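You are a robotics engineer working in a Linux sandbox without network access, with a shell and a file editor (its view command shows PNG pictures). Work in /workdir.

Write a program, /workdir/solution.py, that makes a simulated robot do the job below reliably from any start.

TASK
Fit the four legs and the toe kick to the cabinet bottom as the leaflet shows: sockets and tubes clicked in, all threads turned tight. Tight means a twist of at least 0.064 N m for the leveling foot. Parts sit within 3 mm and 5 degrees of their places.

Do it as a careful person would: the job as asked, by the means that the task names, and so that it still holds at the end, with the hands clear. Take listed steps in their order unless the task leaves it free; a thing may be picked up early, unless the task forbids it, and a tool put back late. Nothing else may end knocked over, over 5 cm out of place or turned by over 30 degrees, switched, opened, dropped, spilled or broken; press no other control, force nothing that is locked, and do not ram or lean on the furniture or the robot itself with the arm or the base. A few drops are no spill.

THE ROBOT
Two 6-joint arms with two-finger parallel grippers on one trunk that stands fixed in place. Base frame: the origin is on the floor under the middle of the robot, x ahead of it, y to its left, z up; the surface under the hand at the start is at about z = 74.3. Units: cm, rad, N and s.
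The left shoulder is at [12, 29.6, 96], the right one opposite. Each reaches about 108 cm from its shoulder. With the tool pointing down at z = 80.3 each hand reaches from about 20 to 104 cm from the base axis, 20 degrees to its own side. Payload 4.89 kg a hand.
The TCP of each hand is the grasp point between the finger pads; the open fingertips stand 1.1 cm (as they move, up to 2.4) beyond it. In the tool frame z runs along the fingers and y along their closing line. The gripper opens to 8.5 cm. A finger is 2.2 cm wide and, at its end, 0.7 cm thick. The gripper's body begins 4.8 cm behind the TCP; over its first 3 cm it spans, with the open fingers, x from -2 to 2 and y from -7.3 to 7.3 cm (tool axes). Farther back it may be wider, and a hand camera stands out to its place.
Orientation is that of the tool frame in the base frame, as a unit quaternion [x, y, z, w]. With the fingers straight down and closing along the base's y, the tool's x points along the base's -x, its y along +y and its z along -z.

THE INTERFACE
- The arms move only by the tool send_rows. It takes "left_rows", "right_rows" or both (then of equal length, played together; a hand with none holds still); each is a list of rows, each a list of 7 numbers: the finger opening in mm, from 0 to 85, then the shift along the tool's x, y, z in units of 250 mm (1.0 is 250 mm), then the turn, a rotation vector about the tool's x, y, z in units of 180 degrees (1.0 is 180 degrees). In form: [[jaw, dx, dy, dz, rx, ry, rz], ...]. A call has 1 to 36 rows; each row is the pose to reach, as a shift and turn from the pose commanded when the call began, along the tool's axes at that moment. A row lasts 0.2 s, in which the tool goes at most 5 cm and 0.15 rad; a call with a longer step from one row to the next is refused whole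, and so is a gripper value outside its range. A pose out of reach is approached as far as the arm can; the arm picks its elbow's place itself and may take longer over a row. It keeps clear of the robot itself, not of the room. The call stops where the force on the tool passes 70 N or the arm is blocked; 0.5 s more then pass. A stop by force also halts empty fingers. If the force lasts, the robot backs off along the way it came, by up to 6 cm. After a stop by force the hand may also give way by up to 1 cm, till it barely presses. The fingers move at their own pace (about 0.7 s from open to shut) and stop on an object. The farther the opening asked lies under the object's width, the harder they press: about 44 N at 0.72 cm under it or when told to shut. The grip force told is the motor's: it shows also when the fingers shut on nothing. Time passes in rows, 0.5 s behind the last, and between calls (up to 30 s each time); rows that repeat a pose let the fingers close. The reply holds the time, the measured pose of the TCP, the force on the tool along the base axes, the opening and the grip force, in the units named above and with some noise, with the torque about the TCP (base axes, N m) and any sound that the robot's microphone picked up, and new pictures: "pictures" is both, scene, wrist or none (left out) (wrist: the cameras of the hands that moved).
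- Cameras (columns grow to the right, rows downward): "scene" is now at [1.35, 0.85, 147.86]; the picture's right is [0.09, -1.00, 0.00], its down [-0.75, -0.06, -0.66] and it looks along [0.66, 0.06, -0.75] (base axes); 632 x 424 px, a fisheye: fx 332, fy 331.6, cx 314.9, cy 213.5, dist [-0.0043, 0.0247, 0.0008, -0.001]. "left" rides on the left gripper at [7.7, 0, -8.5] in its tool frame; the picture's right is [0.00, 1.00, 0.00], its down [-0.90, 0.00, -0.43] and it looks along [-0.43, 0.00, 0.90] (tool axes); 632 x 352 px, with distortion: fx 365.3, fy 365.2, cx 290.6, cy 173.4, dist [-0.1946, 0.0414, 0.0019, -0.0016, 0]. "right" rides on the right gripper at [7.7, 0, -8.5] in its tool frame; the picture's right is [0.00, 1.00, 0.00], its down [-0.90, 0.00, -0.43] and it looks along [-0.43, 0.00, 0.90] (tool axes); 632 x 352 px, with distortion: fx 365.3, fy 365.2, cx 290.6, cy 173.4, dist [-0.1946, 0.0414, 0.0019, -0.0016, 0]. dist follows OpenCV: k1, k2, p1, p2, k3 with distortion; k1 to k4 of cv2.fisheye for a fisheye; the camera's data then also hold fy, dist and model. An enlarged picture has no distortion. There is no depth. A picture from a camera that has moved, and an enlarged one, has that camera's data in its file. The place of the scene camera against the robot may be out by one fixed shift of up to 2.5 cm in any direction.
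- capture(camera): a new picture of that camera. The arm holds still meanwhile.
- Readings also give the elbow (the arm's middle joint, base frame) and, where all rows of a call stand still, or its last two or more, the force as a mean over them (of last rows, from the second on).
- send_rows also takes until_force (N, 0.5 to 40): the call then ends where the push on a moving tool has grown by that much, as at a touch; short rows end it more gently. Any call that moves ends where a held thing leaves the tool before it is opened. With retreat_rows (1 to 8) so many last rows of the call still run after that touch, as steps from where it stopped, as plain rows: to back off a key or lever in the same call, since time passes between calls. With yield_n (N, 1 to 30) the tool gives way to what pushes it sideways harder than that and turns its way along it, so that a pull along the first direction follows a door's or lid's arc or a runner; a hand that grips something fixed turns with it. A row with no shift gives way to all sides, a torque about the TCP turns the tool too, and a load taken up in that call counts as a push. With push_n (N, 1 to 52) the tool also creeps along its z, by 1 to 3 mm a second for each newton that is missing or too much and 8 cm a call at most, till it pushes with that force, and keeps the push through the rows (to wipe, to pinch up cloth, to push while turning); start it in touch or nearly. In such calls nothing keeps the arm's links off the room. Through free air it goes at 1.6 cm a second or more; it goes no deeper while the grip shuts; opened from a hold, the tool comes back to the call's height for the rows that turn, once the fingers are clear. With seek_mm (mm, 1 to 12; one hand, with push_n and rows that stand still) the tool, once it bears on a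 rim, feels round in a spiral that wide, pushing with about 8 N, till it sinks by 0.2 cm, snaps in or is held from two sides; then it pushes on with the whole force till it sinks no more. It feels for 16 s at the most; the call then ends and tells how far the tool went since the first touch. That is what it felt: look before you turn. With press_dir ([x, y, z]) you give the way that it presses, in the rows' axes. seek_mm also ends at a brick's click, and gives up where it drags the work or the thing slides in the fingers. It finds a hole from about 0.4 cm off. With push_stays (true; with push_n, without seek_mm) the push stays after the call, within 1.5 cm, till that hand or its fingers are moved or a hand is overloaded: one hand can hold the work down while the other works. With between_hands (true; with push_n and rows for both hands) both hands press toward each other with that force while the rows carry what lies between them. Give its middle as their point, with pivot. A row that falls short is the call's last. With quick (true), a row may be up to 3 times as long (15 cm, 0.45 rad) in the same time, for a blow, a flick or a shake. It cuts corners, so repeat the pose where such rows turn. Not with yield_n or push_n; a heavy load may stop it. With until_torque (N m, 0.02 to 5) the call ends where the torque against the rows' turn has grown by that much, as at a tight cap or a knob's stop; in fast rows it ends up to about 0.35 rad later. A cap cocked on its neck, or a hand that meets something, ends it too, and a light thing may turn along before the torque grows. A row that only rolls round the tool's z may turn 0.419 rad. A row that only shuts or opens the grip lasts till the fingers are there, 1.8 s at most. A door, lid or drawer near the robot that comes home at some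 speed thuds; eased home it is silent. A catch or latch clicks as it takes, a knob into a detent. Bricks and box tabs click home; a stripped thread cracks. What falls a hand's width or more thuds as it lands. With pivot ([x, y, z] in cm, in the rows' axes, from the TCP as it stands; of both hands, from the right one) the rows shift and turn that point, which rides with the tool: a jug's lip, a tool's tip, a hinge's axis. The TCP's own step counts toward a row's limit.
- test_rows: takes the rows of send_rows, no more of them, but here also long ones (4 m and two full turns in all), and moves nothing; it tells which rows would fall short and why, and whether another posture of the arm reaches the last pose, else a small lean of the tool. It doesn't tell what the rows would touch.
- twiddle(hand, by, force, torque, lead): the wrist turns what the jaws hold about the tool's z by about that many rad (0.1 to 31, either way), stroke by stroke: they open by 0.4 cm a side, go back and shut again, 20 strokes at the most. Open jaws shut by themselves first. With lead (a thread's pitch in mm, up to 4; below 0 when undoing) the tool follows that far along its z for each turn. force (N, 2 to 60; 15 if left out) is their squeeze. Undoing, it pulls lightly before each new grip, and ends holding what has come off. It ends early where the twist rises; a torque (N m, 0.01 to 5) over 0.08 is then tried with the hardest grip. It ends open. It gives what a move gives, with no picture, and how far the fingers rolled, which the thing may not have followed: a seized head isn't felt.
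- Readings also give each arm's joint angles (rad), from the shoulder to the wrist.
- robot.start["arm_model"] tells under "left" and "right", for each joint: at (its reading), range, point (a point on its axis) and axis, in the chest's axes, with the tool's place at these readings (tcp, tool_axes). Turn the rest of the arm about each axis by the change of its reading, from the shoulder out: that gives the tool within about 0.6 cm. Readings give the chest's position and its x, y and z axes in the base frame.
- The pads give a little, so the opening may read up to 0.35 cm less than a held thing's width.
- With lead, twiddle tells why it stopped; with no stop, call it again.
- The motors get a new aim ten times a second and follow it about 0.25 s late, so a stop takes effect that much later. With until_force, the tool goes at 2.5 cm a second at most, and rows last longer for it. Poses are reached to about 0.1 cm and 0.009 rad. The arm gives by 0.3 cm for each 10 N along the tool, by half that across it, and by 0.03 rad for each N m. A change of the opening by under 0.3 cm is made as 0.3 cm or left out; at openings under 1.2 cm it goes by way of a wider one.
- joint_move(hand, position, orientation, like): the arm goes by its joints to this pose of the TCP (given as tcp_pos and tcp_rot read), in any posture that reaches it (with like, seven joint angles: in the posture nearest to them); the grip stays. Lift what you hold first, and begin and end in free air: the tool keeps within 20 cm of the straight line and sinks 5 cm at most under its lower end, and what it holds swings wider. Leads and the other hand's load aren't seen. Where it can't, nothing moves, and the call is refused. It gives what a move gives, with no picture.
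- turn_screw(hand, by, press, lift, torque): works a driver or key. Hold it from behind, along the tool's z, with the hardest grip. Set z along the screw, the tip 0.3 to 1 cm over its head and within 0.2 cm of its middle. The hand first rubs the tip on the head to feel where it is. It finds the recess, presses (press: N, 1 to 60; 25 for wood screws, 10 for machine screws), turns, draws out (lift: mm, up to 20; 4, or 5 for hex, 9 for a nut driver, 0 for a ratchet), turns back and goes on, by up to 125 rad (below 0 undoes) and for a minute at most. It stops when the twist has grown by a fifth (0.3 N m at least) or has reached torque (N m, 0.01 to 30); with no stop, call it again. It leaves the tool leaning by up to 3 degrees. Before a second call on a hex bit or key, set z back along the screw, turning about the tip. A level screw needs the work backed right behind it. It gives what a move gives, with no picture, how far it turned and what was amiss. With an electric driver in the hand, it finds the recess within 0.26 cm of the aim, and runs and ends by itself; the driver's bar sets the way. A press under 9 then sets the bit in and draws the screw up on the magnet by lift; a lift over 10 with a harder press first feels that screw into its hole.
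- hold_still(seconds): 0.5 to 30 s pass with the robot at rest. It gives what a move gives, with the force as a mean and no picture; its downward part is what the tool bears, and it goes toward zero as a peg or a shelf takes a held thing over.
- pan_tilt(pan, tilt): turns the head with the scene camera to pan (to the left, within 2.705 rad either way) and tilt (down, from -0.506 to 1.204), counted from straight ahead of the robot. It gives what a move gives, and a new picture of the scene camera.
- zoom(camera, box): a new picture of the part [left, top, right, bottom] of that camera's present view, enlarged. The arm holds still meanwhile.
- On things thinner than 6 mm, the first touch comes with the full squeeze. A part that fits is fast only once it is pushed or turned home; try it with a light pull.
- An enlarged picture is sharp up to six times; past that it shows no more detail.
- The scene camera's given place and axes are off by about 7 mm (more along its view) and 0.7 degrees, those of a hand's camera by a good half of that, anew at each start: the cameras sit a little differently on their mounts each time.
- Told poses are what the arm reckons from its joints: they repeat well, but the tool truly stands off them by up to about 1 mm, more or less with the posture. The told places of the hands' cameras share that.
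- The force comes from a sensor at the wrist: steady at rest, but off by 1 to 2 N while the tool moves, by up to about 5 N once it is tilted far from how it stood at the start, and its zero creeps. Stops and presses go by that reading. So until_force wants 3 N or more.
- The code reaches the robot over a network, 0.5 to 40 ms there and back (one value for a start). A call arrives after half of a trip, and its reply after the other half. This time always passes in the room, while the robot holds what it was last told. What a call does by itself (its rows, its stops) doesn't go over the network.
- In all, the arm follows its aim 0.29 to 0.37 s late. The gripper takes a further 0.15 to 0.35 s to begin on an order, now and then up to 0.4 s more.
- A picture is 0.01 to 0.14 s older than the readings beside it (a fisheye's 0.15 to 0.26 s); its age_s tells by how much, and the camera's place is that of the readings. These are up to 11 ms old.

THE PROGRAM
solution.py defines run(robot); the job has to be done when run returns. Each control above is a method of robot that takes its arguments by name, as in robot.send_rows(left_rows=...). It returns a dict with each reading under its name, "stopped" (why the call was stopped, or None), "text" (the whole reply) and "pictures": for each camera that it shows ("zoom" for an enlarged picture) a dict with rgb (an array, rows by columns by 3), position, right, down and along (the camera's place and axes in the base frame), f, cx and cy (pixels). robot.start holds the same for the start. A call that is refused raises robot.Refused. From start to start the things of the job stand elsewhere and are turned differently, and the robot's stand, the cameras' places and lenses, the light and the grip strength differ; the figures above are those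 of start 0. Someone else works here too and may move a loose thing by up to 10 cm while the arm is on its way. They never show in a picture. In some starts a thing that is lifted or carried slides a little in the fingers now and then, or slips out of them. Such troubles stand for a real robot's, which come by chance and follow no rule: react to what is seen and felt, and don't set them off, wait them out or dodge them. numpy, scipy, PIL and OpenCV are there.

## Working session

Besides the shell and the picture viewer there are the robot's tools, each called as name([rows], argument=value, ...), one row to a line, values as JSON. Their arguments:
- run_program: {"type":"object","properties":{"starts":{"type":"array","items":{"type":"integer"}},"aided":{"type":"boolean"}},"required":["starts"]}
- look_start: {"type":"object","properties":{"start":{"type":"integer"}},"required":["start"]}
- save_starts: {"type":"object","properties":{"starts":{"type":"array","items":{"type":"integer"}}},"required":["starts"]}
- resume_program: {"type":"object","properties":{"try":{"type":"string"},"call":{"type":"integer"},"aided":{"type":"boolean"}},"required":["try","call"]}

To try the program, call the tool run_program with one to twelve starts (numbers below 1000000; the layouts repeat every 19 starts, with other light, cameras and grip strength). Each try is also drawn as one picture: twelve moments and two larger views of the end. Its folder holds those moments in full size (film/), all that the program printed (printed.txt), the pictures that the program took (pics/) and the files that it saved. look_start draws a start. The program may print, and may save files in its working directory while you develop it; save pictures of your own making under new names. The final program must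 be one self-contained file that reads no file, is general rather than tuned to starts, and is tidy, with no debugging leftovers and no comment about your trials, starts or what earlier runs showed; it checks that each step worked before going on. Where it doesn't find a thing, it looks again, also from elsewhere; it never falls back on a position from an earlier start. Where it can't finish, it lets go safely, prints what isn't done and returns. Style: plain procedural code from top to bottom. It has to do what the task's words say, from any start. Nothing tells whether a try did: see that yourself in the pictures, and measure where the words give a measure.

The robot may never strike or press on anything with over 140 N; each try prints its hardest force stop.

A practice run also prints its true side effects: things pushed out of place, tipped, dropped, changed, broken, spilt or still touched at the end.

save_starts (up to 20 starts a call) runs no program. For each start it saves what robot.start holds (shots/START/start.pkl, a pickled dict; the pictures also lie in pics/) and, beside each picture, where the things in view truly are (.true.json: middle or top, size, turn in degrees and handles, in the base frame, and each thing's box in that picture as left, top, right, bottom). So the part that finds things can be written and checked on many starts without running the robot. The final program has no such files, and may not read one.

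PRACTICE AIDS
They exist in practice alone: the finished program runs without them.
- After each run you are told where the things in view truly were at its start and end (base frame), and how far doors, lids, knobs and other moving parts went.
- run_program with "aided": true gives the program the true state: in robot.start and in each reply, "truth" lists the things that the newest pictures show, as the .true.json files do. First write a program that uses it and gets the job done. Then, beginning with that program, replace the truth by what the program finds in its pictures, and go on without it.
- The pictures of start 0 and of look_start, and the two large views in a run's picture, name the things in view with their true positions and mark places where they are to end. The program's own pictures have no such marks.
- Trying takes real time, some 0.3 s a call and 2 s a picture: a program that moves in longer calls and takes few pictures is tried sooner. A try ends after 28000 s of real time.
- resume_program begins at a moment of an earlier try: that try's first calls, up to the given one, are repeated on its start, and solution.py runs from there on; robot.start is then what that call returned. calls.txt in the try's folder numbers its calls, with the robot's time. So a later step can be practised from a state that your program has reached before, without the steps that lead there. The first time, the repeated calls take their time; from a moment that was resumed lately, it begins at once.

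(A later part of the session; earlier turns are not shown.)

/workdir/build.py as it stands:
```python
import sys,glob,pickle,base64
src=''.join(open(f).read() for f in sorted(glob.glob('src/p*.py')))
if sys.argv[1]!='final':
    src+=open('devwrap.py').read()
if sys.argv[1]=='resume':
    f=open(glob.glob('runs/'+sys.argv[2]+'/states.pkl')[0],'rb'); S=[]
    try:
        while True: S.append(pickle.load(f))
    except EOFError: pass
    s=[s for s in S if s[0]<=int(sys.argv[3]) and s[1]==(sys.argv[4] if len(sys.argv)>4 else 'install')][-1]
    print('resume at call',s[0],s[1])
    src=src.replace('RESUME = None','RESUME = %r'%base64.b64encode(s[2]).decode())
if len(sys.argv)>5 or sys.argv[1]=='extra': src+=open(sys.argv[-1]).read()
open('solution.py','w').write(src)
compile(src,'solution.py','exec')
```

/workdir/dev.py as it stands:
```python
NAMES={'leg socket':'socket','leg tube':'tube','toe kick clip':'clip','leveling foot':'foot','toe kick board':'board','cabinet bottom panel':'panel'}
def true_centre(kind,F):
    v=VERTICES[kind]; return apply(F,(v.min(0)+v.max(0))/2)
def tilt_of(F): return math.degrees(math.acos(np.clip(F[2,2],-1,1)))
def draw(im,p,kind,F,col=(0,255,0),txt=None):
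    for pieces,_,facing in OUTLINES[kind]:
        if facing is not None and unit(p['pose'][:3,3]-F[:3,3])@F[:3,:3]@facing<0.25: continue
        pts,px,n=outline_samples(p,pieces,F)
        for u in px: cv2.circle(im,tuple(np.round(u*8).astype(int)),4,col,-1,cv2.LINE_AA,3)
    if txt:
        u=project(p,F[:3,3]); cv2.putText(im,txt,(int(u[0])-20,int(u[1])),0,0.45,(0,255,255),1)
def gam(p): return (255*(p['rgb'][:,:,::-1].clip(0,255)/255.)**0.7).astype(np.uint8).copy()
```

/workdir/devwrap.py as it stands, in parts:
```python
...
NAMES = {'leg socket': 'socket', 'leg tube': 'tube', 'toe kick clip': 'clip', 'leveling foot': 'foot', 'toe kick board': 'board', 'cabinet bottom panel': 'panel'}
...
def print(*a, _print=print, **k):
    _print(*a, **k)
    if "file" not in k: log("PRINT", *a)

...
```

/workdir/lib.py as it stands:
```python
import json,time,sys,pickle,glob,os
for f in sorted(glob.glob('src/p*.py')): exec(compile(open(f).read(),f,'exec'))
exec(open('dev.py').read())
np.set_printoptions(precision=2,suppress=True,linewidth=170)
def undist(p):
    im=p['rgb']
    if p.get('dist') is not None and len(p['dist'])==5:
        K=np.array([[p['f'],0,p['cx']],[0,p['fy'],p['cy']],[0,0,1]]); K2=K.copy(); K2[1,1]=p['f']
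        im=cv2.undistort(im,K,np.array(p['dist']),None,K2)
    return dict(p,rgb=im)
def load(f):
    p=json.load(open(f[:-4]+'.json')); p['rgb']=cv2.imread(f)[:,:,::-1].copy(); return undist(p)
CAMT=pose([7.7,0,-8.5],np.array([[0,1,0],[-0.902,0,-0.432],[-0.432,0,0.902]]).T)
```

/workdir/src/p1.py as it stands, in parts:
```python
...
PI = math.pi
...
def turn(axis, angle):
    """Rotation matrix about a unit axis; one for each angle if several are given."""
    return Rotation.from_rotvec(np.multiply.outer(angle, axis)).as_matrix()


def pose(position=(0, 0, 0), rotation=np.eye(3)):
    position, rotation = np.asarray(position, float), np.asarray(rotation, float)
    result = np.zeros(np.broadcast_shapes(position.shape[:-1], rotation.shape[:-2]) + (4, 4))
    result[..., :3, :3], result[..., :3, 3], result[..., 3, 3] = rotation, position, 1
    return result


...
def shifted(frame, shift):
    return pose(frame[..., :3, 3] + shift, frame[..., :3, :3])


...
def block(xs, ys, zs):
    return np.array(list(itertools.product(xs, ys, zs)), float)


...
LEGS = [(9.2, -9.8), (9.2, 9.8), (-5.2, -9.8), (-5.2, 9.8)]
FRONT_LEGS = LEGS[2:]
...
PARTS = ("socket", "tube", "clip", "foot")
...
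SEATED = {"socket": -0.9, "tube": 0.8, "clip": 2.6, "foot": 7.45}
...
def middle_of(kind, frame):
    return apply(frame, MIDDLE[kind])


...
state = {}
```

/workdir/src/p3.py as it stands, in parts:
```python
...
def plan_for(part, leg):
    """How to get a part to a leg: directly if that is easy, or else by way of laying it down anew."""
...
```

```bash
cd /workdir && cat > t19.py <<'EOF'
exec(open('lib.py').read())
def layout(k):
    T={}
    for f in glob.glob(f'shots/{k}/pics/*.true.json'):
        for t in json.load(open(f))['things']: T[t['name'],tuple(t['centre'])]=t
    return list(T.values())
def build(k,P,rng):
    T=layout(k); P0=np.array([t for t in T if NAMES.get(t['name'])=='panel'][0]['centre']); P=np.array([*P,76.1]); d=(P-P0)*[1,1,0]
    state.clear(); state.update(table=74.,room=pose(P),panel=pose(P),holder=pose(P+[-7.6,-27.6,0.4]),loose=[],fitted={},held=None)
    state['board']=state['stand']=pose(P+[9.4,-32.5,-1.6])
    state['walls']=[P+block((27,45),(-24,24),[31]),P+block((31,50),(33,60),[14])]
    for t in T:
        kind=NAMES.get(t['name'])
        if kind not in PARTS: continue
        R=turn(Z,rng.uniform(0,7))@turn(Y,math.radians(t['tilt']))
        if t['tilt']==90 and kind=='foot': R=turn(Y,PI/2)
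        F=pose(rotation=R); F=shifted(F,np.array(t['centre'])+d-true_centre(kind,F))
        state['loose'].append({'kind':kind,'pose':F,'score':1,'failures':0,'seen by':None})
def trial(k,P,rng):
    build(k,P,rng); s=''; t0=time.time()
    for kind,legs in (("socket", LEGS), ("tube", LEGS), ("clip", FRONT_LEGS),("foot", LEGS)):
        for leg in legs:
            ps=[p for p in state['loose'] if p['kind']==kind]
            if ps:
                pl=min([plan_for(p,leg) for p in ps],key=lambda p:p['cost'])
                where=str((middle_of(kind,pl['part']['pose'])-state['panel'][:3,3])[:2].round().astype(int))+'t%d'%round(tilt_of(pl['part']['pose']))
                if 'grasp' not in pl: s+=' NONE:'+kind+where
                elif pl['cost']>11: s+=' %s%s:%.0f/w%.1f'%(kind,where,pl['cost'],pl['width'])
                state['loose']=[p for p in state['loose'] if p is not pl['part']]
            state['fitted'][kind,leg]=pose([*leg,SEATED[kind]])
    print(k,P,s,'%.0fs'%(time.time()-t0),flush=True)
if __name__=='__main__':
    for n in range(int(sys.argv[1]),int(sys.argv[2])):
        rng=np.random.default_rng(n); trial(n%19,(float(rng.choice([61.5,71.5,76.5,81.5,81.5])),int(rng.choice([-4,1,6,11,16]))),rng)
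EOF
OMP_NUM_THREADS=1 nohup python3 t19.py 0 57 > tmp/plan1.txt 2>&1 &
python3 build.py dev; sleep 45; cat tmp/plan1.txt
```

```text
0 (81.5, 11)  foot[-20 -20]t0:19/w5.0 27s
1 (76.5, 6)  5s
2 (81.5, 1)  6s
```

run_program(starts=[4,7,10,12,17,3], aided=true)

```text
start 4: the program ran to its end; ended at 377 s after 160 calls; force stops 0; side effects: none; picture: runs/016_start4/film.png
truly, at the start (base frame, cm): toe kick clip middle [79.7, -18.9, 75.2], turned 47.0 degrees; toe kick clip middle [78.9, -30.8, 75.2], turned 145.0 degrees; toe kick board middle [86.4, -16.5, 79.5], turned -90.0 degrees; leg socket middle [85.5, 44.4, 75.8], turned 4.0 degrees; leg tube middle [82.9, 37.9, 75.7], turned 1.0 degrees; leveling foot middle [78.9, -7.8, 76.5], turned 87.0 degrees; leg socket middle [71.3, 67.7, 75.8], turned -169.0 degrees; leg tube middle [70.3, 59.5, 75.7], turned 11.0 degrees; leveling foot middle [58.4, -21.9, 75.7], turned 18.0 degrees; leg socket middle [98.0, 51.7, 75.8], turned 170.0 degrees; leg tube middle [94.9, 40.2, 75.7], turned -29.0 degrees; leveling foot middle [70.0, -23.8, 75.7], turned -177.0 degrees; leg socket middle [76.8, 47.5, 75.8], turned -82.0 degrees; leg tube middle [66.1, 46.1, 75.7], turned 31.0 degrees; leveling foot middle [68.4, -37.5, 75.7], turned -67.0 degrees; cabinet bottom panel middle [76.5, 16.0, 75.2], turned -90.0 degrees
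truly, at the end (base frame, cm): toe kick clip middle [79.7, -18.9, 75.2], turned 47.0 degrees; toe kick clip middle [78.9, -30.8, 75.2], turned 145.0 degrees; toe kick board middle [86.4, -16.5, 79.5], turned -90.0 degrees; leg socket middle [85.5, 44.4, 75.8], turned 4.0 degrees; leg tube middle [82.9, 37.9, 75.7], turned 1.0 degrees; leveling foot middle [78.9, -7.8, 76.5], turned 87.0 degrees; leg socket middle [85.7, 25.8, 77.0], turned 180.0 degrees; leg tube middle [70.3, 59.5, 75.7], turned 11.0 degrees; leveling foot middle [58.4, -21.9, 75.7], turned 18.0 degrees; leg socket middle [98.0, 51.7, 75.8], turned 170.0 degrees; leg tube middle [94.9, 40.2, 75.7], turned -29.0 degrees; leveling foot middle [70.0, -23.8, 75.7], turned -177.0 degrees; leg socket middle [85.7, 6.2, 77.0], turned -90.0 degrees; leg tube middle [66.1, 46.1, 75.7], turned 31.0 degrees; leveling foot middle [68.4, -37.5, 75.7], turned -67.0 degrees
Trouble: the socket lies where no hand can take it
Trouble: the socket lies where no hand can take it
Trouble: the socket lies where no hand can take it
Trouble: the socket lies where no hand can take it
Trouble: the socket lies where no hand can take it
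Trouble: the socket lies where no hand can take it
Giving up, since a step failed six times. Not done: socket, socket, tube, tube, tube, tube, clip, clip, foot, foot, foot, foot, toe kick.
END calls 160 time 377.1 cpu 79 fitted 2

start 7: the program ran to its end; ended at 1252 s after 400 calls; force stops 0; side effects: none; picture: runs/016_start7/film.png
truly, at the start (base frame, cm): toe kick clip middle [76.8, -46.0, 75.2], turned 175.0 degrees; toe kick clip middle [85.5, -34.1, 75.2], turned -164.0 degrees; toe kick board middle [91.4, -31.5, 79.5], turned -90.0 degrees; leg socket middle [73.9, 22.9, 75.8], turned 50.0 degrees; leg tube middle [85.5, 30.5, 75.7], turned 17.0 degrees; leveling foot middle [63.8, -20.6, 75.7], turned -30.0 degrees; leg socket middle [75.2, 31.9, 75.8], turned -105.0 degrees; leg tube middle [84.7, 22.9, 75.7], turned -157.0 degrees; leveling foot middle [85.2, -26.0, 75.7], turned -164.0 degrees; leg socket middle [85.7, 39.6, 75.8], turned -27.0 degrees; leg tube middle [104.6, 23.2, 75.7], turned 119.0 degrees; leveling foot middle [71.0, -18.0, 75.7], turned -175.0 degrees; leg socket middle [100.6, 47.8, 75.8], turned 168.0 degrees; leg tube middle [68.9, 44.2, 75.7], turned -128.0 degrees; leveling foot middle [64.3, -35.9, 76.5], turned 138.0 degrees; cabinet bottom panel middle [81.5, 1.0, 75.2], turned -90.0 degrees
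truly, at the end (base frame, cm): toe kick clip middle [74.6, -8.6, 79.9], turned -94.0 degrees; toe kick clip middle [75.4, 11.0, 79.9], turned -92.0 degrees; toe kick board middle [71.7, 1.4, 81.1], turned -93.0 degrees; leg socket middle [76.2, 11.0, 77.0], turned 88.0 degrees; leg tube middle [89.8, -9.2, 81.2], turned 149.0 degrees; leveling foot middle [89.8, -9.2, 85.3], turned 162.0 degrees; leg socket middle [89.8, -9.2, 77.0], turned 177.0 degrees; leg tube middle [90.6, 10.3, 81.2], turned 165.0 degrees; leveling foot middle [90.6, 10.3, 85.3], turned -1.0 degrees; leg socket middle [90.6, 10.3, 77.0], turned -93.0 degrees; leg tube middle [76.2, 11.0, 81.2], turned 160.0 degrees; leveling foot middle [76.2, 11.0, 85.3], turned -81.0 degrees; leg socket middle [75.4, -8.6, 77.0], turned 88.0 degrees; leg tube middle [75.4, -8.6, 81.2], turned -154.0 degrees; leveling foot middle [75.4, -8.6, 85.3], turned 16.0 degrees
The legs and the toe kick are fitted.
END calls 400 time 1252.0 cpu 60 fitted 14

start 10: the program ran to its end; ended at 638 s after 284 calls; force stops 0; side effects: none; picture: runs/016_start10/film.png
truly, at the start (base frame, cm): toe kick clip middle [78.8, -48.2, 75.2], turned 89.0 degrees; toe kick board middle [91.4, -36.5, 79.5], turned -90.0 degrees; leg socket middle [72.0, 21.9, 75.8], turned 11.0 degrees; leg tube middle [79.8, 23.5, 75.7], turned 77.0 degrees; leveling foot middle [69.8, -42.8, 75.7], turned 88.0 degrees; leg socket middle [75.3, 39.8, 75.8], turned 172.0 degrees; leg tube middle [84.2, 39.9, 75.7], turned -72.0 degrees; leveling foot middle [103.6, -28.4, 75.7], turned 159.0 degrees; leg socket middle [63.5, 8.2, 75.8], turned 88.0 degrees; leg tube middle [81.1, 14.2, 75.7], turned -13.0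 degrees; leveling foot middle [85.2, -25.1, 75.7], turned 19.0 degrees; leg socket middle [93.6, 17.4, 75.8], turned -55.0 degrees; leg tube middle [100.7, 21.4, 75.7], turned 70.0 degrees; leveling foot middle [72.7, -56.2, 75.7], turned 54.0 degrees; cabinet bottom panel middle [81.5, -4.0, 75.2], turned -90.0 degrees
truly, at the end (base frame, cm): toe kick clip middle [75.3, -13.8, 79.9], turned -93.0 degrees; toe kick board middle [91.4, -36.5, 79.5], turned -90.0 degrees; leg socket middle [90.3, 5.9, 77.0], turned 1.0 degrees; leg tube middle [90.6, -13.7, 81.2], turned 145.0 degrees; leveling foot middle [69.8, -42.8, 75.7], turned 88.0 degrees; leg socket middle [76.2, -13.9, 77.0], turned 91.0 degrees; leg tube middle [75.9, 5.7, 81.2], turned -142.0 degrees; leveling foot middle [103.6, -28.4, 75.7], turned 159.0 degrees; leg socket middle [90.6, -13.7, 77.0], turned 91.0 degrees; leg tube middle [90.3, 5.9, 81.2], turned -159.0 degrees; leveling foot middle [85.2, -25.1, 75.7], turned 19.0 degrees; leg socket middle [75.9, 5.7, 77.0], turned -89.0 degrees; leg tube middle [76.2, -13.9, 81.2], turned 136.0 degrees; leveling foot middle [72.7, -56.2, 75.7], turned 54.0 degrees
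Trouble: the clip lies where no hand can take it
Trouble: the clip lies where no hand can take it
Trouble: the clip lies where no hand can take it
Trouble: the clip lies where no hand can take it
Trouble: the clip lies where no hand can take it
Trouble: the clip lies where no hand can take it
Giving up, since a step failed six times. Not done: clip, foot, foot, foot, foot, toe kick.
END calls 284 time 637.8 cpu 60 fitted 9

start 12: the program ran to its end; ended at 618 s after 271 calls; force stops 0; side effects: none; picture: runs/016_start12/film.png
truly, at the start (base frame, cm): toe kick clip middle [75.6, -41.2, 75.2], turned 96.0 degrees; toe kick clip middle [97.7, -21.8, 75.2], turned -155.0 degrees; toe kick board middle [91.4, -31.5, 79.5], turned -90.0 degrees; leg socket middle [79.8, 48.8, 75.8], turned -58.0 degrees; leg tube middle [85.3, 25.5, 75.7], turned -32.0 degrees; leveling foot middle [61.5, -13.3, 75.7], turned -126.0 degrees; leg socket middle [65.9, 29.2, 75.8], turned 21.0 degrees; leg tube middle [75.7, 34.5, 75.7], turned -21.0 degrees; leveling foot middle [64.7, -28.9, 75.7], turned -32.0 degrees; leg socket middle [75.0, 22.8, 75.8], turned 92.0 degrees; leg tube middle [100.9, 16.3, 75.7], turned 112.0 degrees; leveling foot middle [81.9, -21.4, 75.7], turned -84.0 degrees; leg socket middle [98.5, 34.3, 75.8], turned 168.0 degrees; leg tube middle [87.2, 37.7, 75.7], turned 53.0 degrees; leveling foot middle [82.2, -51.8, 75.7], turned 175.0 degrees; cabinet bottom panel middle [81.5, 1.0, 75.2], turned -90.0 degrees
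truly, at the end (base frame, cm): toe kick clip middle [75.5, -8.8, 79.9], turned -89.0 degrees; toe kick clip middle [97.7, -21.8, 75.2], turned -155.0 degrees; toe kick board middle [91.4, -31.5, 79.5], turned -90.0 degrees; leg socket middle [76.3, -8.8, 77.0], turned -90.0 degrees; leg tube middle [76.3, -8.8, 81.2], turned 153.0 degrees; leveling foot middle [61.5, -13.3, 75.7], turned -126.0 degrees; leg socket middle [90.7, -8.8, 77.0], turned 0.0 degrees; leg tube middle [90.7, -8.8, 81.2], turned 153.0 degrees; leveling foot middle [64.7, -28.9, 75.7], turned -32.0 degrees; leg socket middle [90.7, 10.8, 77.0], turned 90.0 degrees; leg tube middle [76.3, 10.8, 81.2], turned 153.0 degrees; leveling foot middle [81.9, -21.4, 75.7], turned -84.0 degrees; leg socket middle [76.3, 10.8, 77.0], turned -180.0 degrees; leg tube middle [90.7, 10.8, 81.2], turned 152.0 degrees; leveling foot middle [82.2, -51.8, 75.7], turned 175.0 degrees
Trouble: the clip lies where no hand can take it
Trouble: the clip lies where no hand can take it
Trouble: the clip lies where no hand can take it
Trouble: the clip lies where no hand can take it
Trouble: the clip lies where no hand can take it
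Trouble: the clip lies where no hand can take it
Giving up, since a step failed six times. Not done: clip, foot, foot, foot, foot, toe kick.
END calls 271 time 618.2 cpu 54 fitted 9

start 17: the program ran to its end; ended at 1289 s after 409 calls; force stops 0; side effects: none; picture: runs/016_start17/film.png
truly, at the start (base frame, cm): toe kick clip middle [72.6, -45.2, 75.2], turned -132.0 degrees; toe kick board middle [81.4, -31.5, 79.5], turned -90.0 degrees; leg socket middle [72.7, 33.6, 75.8], turned -78.0 degrees; leg tube middle [69.6, 47.6, 75.7], turned -92.0 degrees; leveling foot middle [61.0, -34.9, 75.7], turned 77.0 degrees; leg socket middle [57.5, 25.1, 75.8], turned 31.0 degrees; leg tube middle [87.0, 25.2, 75.7], turned 51.0 degrees; leveling foot middle [52.1, -33.0, 75.7], turned 69.0 degrees; leg socket middle [60.4, 43.7, 75.8], turned -79.0 degrees; leg tube middle [77.7, 43.7, 75.7], turned -129.0 degrees; leveling foot middle [60.9, -46.3, 75.7], turned -1.0 degrees; leg socket middle [71.5, 22.7, 75.8], turned -73.0 degrees; leg tube middle [94.4, 37.6, 75.7], turned 54.0 degrees; cabinet bottom panel middle [71.5, 1.0, 75.2], turned -90.0 degrees
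truly, at the end (base frame, cm): toe kick clip middle [64.4, -8.4, 79.9], turned -90.0 degrees; toe kick clip middle [64.4, 11.1, 79.9], turned -91.0 degrees; toe kick board middle [61.0, 1.4, 81.1], turned -90.0 degrees; leg socket middle [65.3, 11.1, 77.0], turned -90.0 degrees; leg tube middle [65.3, -8.5, 81.2], turned -175.0 degrees; leveling foot middle [79.7, 11.2, 85.3], turned 13.0 degrees; leg socket middle [79.7, -8.4, 77.0], turned 0.0 degrees; leg tube middle [79.7, -8.4, 81.2], turned 149.0 degrees; leveling foot middle [79.7, -8.4, 85.3], turned -83.0 degrees; leg socket middle [65.3, -8.5, 77.0], turned -90.0 degrees; leg tube middle [65.3, 11.1, 81.2], turned 148.0 degrees; leveling foot middle [65.3, 11.1, 85.3], turned -130.0 degrees; leg socket middle [79.7, 11.2, 77.0], turned -90.0 degrees; leg tube middle [79.7, 11.2, 81.2], turned 152.0 degrees; leveling foot middle [65.3, -8.5, 85.3], turned 96.0 degrees
Trouble: the fingers missed the socket
Trouble: the tube slipped from the grip
Trouble: the clip stuck on the tube
The legs and the toe kick are fitted.
END calls 409 time 1289.2 cpu 59 fitted 14

start 3: the program ran to its end; ended at 1253 s after 394 calls; force stops 0; side effects: none; picture: runs/016_start3/film.png
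truly, at the start (base frame, cm): toe kick clip middle [51.4, -32.1, 75.2], turned 152.0 degrees; toe kick clip middle [69.2, -32.1, 75.2], turned -108.0 degrees; toe kick board middle [76.4, -16.5, 79.5], turned -90.0 degrees; leg socket middle [75.5, 39.3, 75.8], turned -176.0 degrees; leg tube middle [82.7, 50.5, 75.7], turned -71.0 degrees; leveling foot middle [60.1, -31.0, 75.7], turned 47.0 degrees; leg socket middle [52.3, 55.8, 75.8], turned -18.0 degrees; leg tube middle [84.9, 18.8, 75.7], turned 70.0 degrees; leveling foot middle [50.7, -19.5, 75.7], turned -173.0 degrees; leg socket middle [67.5, 55.5, 75.8], turned 121.0 degrees; leg tube middle [72.0, 67.6, 75.7], turned 115.0 degrees; leveling foot middle [87.5, -16.8, 75.7], turned -95.0 degrees; leg socket middle [67.0, 38.2, 75.8], turned 4.0 degrees; leg tube middle [55.8, 45.9, 75.7], turned -28.0 degrees; leveling foot middle [67.5, -17.9, 75.7], turned 134.0 degrees; cabinet bottom panel middle [66.5, 16.0, 75.2], turned -90.0 degrees
truly, at the end (base frame, cm): toe kick clip middle [60.1, 6.4, 79.9], turned -91.0 degrees; toe kick clip middle [60.5, 26.0, 79.9], turned -91.0 degrees; toe kick board middle [56.9, 16.2, 81.1], turned -91.0 degrees; leg socket middle [60.9, 6.3, 77.0], turned 179.0 degrees; leg tube middle [60.9, 6.3, 81.2], turned 153.0 degrees; leveling foot middle [75.3, 6.1, 85.3], turned -97.0 degrees; leg socket middle [75.3, 6.1, 77.0], turned -91.0 degrees; leg tube middle [61.3, 25.9, 81.2], turned -178.0 degrees; leveling foot middle [75.7, 25.7, 85.3], turned 88.0 degrees; leg socket middle [75.7, 25.7, 77.0], turned 89.0 degrees; leg tube middle [75.7, 25.7, 81.2], turned 153.0 degrees; leveling foot middle [60.9, 6.3, 85.3], turned 104.0 degrees; leg socket middle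 [61.3, 25.9, 77.0], turned -1.0 degrees; leg tube middle [75.3, 6.1, 81.2], turned 152.0 degrees; leveling foot middle [61.3, 25.9, 85.3], turned -43.0 degrees
Trouble: the socket slipped from the grip
Trouble: the socket slipped from the grip
Trouble: the fingers missed the clip
The legs and the toe kick are fitted.
END calls 394 time 1253.0 cpu 71 fitted 14
```

```bash
cd /workdir; grep -v "^[0-9]* ([0-9., -]*)  [0-9]*s" tmp/plan1.txt; wc -l tmp/plan1.txt
```

```text
0 (81.5, 11)  foot[-20 -20]t0:19/w5.0 27s
6 (76.5, 6)  NONE:socket[32 24]t0 3s
7 (81.5, 11)  foot[-18 -22]t0:19/w5.0 35s
12 (81.5, 1)  NONE:clip[ 16 -22]t0 7s
13 (81.5, 16)  NONE:clip[ 17 -26]t0 36s
15 (81.5, 11)  foot[-17 -25]t0:19/w5.0 43s
3 (81.5, 1)  NONE:foot[  1 -34]t50 7s
6 (76.5, -4)  NONE:socket[32 24]t0 6s
12 (76.5, 16)  NONE:clip[ 16 -24]t0 6s
13 (81.5, -4)  clip[ 16 -25]t0:12/w1.6 10s
6 (81.5, -4)  NONE:socket[32 24]t0 10s
12 (81.5, 11)  NONE:clip[ 16 -23]t0 foot[-20 -14]t0:19/w5.0 37s
14 (81.5, 11)  foot[  2 -22]t0:19/w5.0 foot[-14 -19]t49:14/w5.0 35s
57 tmp/plan1.txt
```

```bash
cd /workdir && ls && wc -l src/*.py && cat src/p1.py
```

```text
base0.py
build.py
cal0.py
cal1.py
dev.py
devwrap.py
e1.py
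e2.py
e3.py
e4.py
e5.py
e6.py
e7.py
ed.py
lib.py
lib6.py
mont.py
ov.py
pics
rep.py
runs
shots
show.sh
solution.py
src
st.py
st2.py
start0
t1.py
t10.py
t11.py
t12.py
t13.py
t14.py
t15.py
t16.py
t17.py
t18.py
t19.py
t2.py
t3.py
t4.py
t5.py
t6.py
t7.py
t8.py
t9.py
tmp
v1.py
v2.py
v3.py
x1.py
  202 src/p1.py
  418 src/p2.py
  287 src/p3.py
  348 src/p4.py
  230 src/p5.py
  134 src/p6.py
   85 src/p7.py
 1704 total
"""Fit four legs and the toe kick to the cabinet bottom, in the leaflet's order.

Units are cm, rad and N. A pose is a 4 x 4 matrix in the base frame.
"""
import itertools
import math

import cv2
import numpy as np
from scipy.optimize import least_squares
from scipy.spatial.transform import Rotation

PI = math.pi
X, Y, Z = np.eye(3)
HANDS = ("left", "right")
SIDE = {"left": 1, "right": -1}


class Failed(Exception):
    """A step did not work."""


# ---------------------------------------------------------------- poses

def turn(axis, angle):
    """Rotation matrix about a unit axis; one for each angle if several are given."""
    return Rotation.from_rotvec(np.multiply.outer(angle, axis)).as_matrix()


def pose(position=(0, 0, 0), rotation=np.eye(3)):
    position, rotation = np.asarray(position, float), np.asarray(rotation, float)
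    result = np.zeros(np.broadcast_shapes(position.shape[:-1], rotation.shape[:-2]) + (4, 4))
    result[..., :3, :3], result[..., :3, 3], result[..., 3, 3] = rotation, position, 1
    return result


def inverse(frame):
    return np.linalg.inv(frame)


def apply(frame, points):
    return np.asarray(points, float) @ frame[:3, :3].T + frame[:3, 3]


def shifted(frame, shift):
    return pose(frame[..., :3, 3] + shift, frame[..., :3, :3])


def turned(frame, rotation, point):
    """The frame turned about a point of the base frame."""
    return pose(point - rotation @ point, rotation) @ frame


def rotation_vector(rotation):
    return Rotation.from_matrix(rotation).as_rotvec()


def yaw_of(frame):
    return math.atan2(frame[1, 0], frame[0, 0])


def wrapped(angle, period=2 * PI):
    return (angle + period / 2) % period - period / 2


def length(vector):
    return np.linalg.norm(vector, axis=-1)


def unit(vector):
    return vector / np.maximum(length(vector), 1e-9)[..., None]


def circle_angles(count):
    return np.arange(count) * 2 * PI / count


def levelling(up):
    """The shortest rotation that brings a direction onto the vertical."""
    axis = np.cross(up, Z)
    return turn(unit(axis) if length(axis) > 1e-6 else Y, math.atan2(length(axis), up[2]))


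# ---------------------------------------------------------------- the parts

def cylinder(radius, *levels, at=(0, 0), sides=32):
    return np.array([[at[0] + radius * math.cos(a), at[1] + radius * math.sin(a), z]
                     for z in levels for a in circle_angles(sides)])


def block(xs, ys, zs):
    return np.array(list(itertools.product(xs, ys, zs)), float)


def rounded(points, radius):
    directions = unit(np.array([d for d in itertools.product((-1, 0, 1), repeat=3) if any(d)], float))
    return (points[:, None] + radius * directions).reshape(-1, 3)


def leaning(degrees):
    return np.array([math.sin(math.radians(degrees)), 0, math.cos(math.radians(degrees))])


# The panel's frame lies in the middle of its top, with x pointing away from FRONT.
LEGS = [(9.2, -9.8), (9.2, 9.8), (-5.2, -9.8), (-5.2, 9.8)]
FRONT_LEGS = LEGS[2:]
PEGS = list(itertools.product((-1.6, 1.6), repeat=2))
HOLES = np.array([[x + a, y + b, 0] for x, y in LEGS for a, b in PEGS])
HOLDER_HOLES = list(itertools.product((-4.1, 4.1), repeat=2))
PANEL_HEIGHT = 2.1
HOLDER_HEIGHT = 2.5
FOOT_HEIGHT = 3.45
BOARD_AHEAD = 4.63

# What stands round the table, in the frame of the panel as it is first found: a railing, a bench and a wall.
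ROOM = [block((-110, 60), (65, 90), [23]), block((12, 60), (-90, -66), [14]), block((46, 70), (-90, 90), [120])]

# Weights of red, green and blue by which a surface stands out from what lies around it.
DARK, PALE, BLUE = (-1.2, 0, 1), (-1, 0, 1.2), (-1, 0, 1)
BRIGHT, DIM = (0.5, 0.5, 0), (-0.5, -0.5, 0)

# Each shape is a set of convex pieces with its origin at the bottom of its axis.
SHAPE = {
    "socket": [rounded(block((-2.45, 2.45), (-2.45, 2.45), (1.15, 1.35)), 0.25),
               np.vstack([cylinder(2.0, 1.6, 3.4), cylinder(1.9, 3.5)])]
    + [cylinder(0.37, 0, 0.9, at=peg, sides=8) for peg in PEGS],
    "tube": [cylinder(1.7, 1.8, 8.6), cylinder(1.3, 0, 1.8)],
    "clip": [cylinder(2.15, 0, 1.8), block((-3.4, -2.1), (-0.25, 0.25), (0, 1.5)),
             np.vstack([block((-3.75, -3.4), (-0.8, 0.8), (0, 1.5)), block((-3.75, -3.4), (-0.25, 0.25), [2.3])])],
    "foot": [np.vstack([cylinder(2.52, 2.1, 3.3), cylinder(2.37, 3.45)]),
             np.vstack([cylinder(0.9, 0.2, 2.1), cylinder(0.7, 0)])],
    "board": [block((-0.6, 0.6), np.linspace(-14, 14, 15), (0, 10))],
    "panel": [block((-14, 14), (-15, 15), [0])],
    "holder": [block((-6.65, 6.65), (-6.65, 6.65), (-HOLDER_HEIGHT, 0))],
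}
VERTICES = {kind: np.vstack(pieces) for kind, pieces in SHAPE.items()}
MIDDLE = {kind: (points.min(0) + points.max(0)) / 2 * Z for kind, points in VERTICES.items()}
BRACKETS = [block((0.6, 1.6), (y - 1.3, y + 1.3), (2.2, 4.9)) for y in (-9.8, 9.8)]

# Outlines to look for: pieces, their colour, and the direction they must be seen from.
OUTLINES = {
    "socket": [(SHAPE["socket"], DARK, None), ([cylinder(1.33, 3.33)], DIM, Z)],
    "tube": [(SHAPE["tube"], DARK, None)],
    "clip": [(SHAPE["clip"], BLUE, None)],
    "foot": [(SHAPE["foot"], PALE, None), ([cylinder(1.9, 3.45)], DIM, Z), ([cylinder(1.2, 3.45)], BRIGHT, Z)],
    "board": [([block((-0.6, 0.6), (-14, 14), [10])], BRIGHT, Z)],
    "panel": [(SHAPE["panel"], BRIGHT, Z), ([cylinder(0.4, 0, at=hole, sides=12) for hole in HOLES], DIM, Z)],
    "holder": [(SHAPE["holder"], BRIGHT, Z), ([cylinder(1.07, 0, at=hole) for hole in HOLDER_HOLES], DIM, Z)],
}

# The ways a part can lie: its direction that then points up, the number and range of its
# headings, and a handicap for the ways that are unusual.
RESTS = {
    "socket": [(Z, 6, PI / 2, 0), (-Z, 6, PI / 2, 0.08), (leaning(110), 16, 2 * PI, 0.08)],
    "tube": [(X, 24, 2 * PI, 0), (Z, 1, 0, 0.1), (-Z, 1, 0, 0.1)],
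    "clip": [(Z, 24, 2 * PI, 0), (leaning(175), 24, 2 * PI, 0.05), (Y, 16, 2 * PI, 0.08)],
    "foot": [(Z, 1, 0, 0), (leaning(25), 12, 2 * PI, 0.05), (leaning(49), 16, 2 * PI, 0), (X, 16, 2 * PI, 0),
             (-Z, 1, 0, 0.1)],
}
PARTS = ("socket", "tube", "clip", "foot")

# Height of a fitted part's origin over the panel.
SEATED = {"socket": -0.9, "tube": 0.8, "clip": 2.6, "foot": 7.45}
# The same where it first meets the part that takes it.
MOUTH = {"socket": 0.0, "tube": 2.6, "clip": 9.4, "foot": 9.4}
# How far it then sinks in without force.
FREE_WAY = {"socket": 0.8, "tube": 1.45, "clip": 1.5, "foot": 0.65}


def middle_of(kind, frame):
    return apply(frame, MIDDLE[kind])


def bottom_of(kind, frame):
    return apply(frame, VERTICES[kind])[:, 2].min()


def resting(kind, rotation, point, level):
    """The pose of a thing that lies on a level with its middle over a point."""
    position = np.array([point[0], point[1], 0]) - rotation @ MIDDLE[kind]
    position[2] = level - (VERTICES[kind] @ rotation[2]).min()
    return pose(position, rotation)


def fingertip(width):
    """How far the fingertips stand beyond the TCP at an opening."""
    return 1.07 + 0.95 * (math.sqrt(5.715 ** 2 - (width / 2 - 0.49) ** 2) - 4.304)


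def finger_pieces(width):
    """Both fingers as convex pieces in the tool frame."""
    tip, half = fingertip(width), width / 2
    finger = [np.vstack([block((-1.1, 1.1), (half, half + 0.7), [tip]),
                         block((-1.1, 1.1), (half, half + 1.3), (tip - 1.8, tip - 3.8))]),
              np.vstack([block((-1.4, 1.4), (half, half + 1.4), [tip - 3.8]),
                         block((-1.8, 1.8), (half + 0.3, half + 3.0), [tip - 5.8])])]
    return [piece * [1, side, 1] for piece in finger for side in (-1, 1)]


# ---------------------------------------------------------------- what is known

state = {}
```

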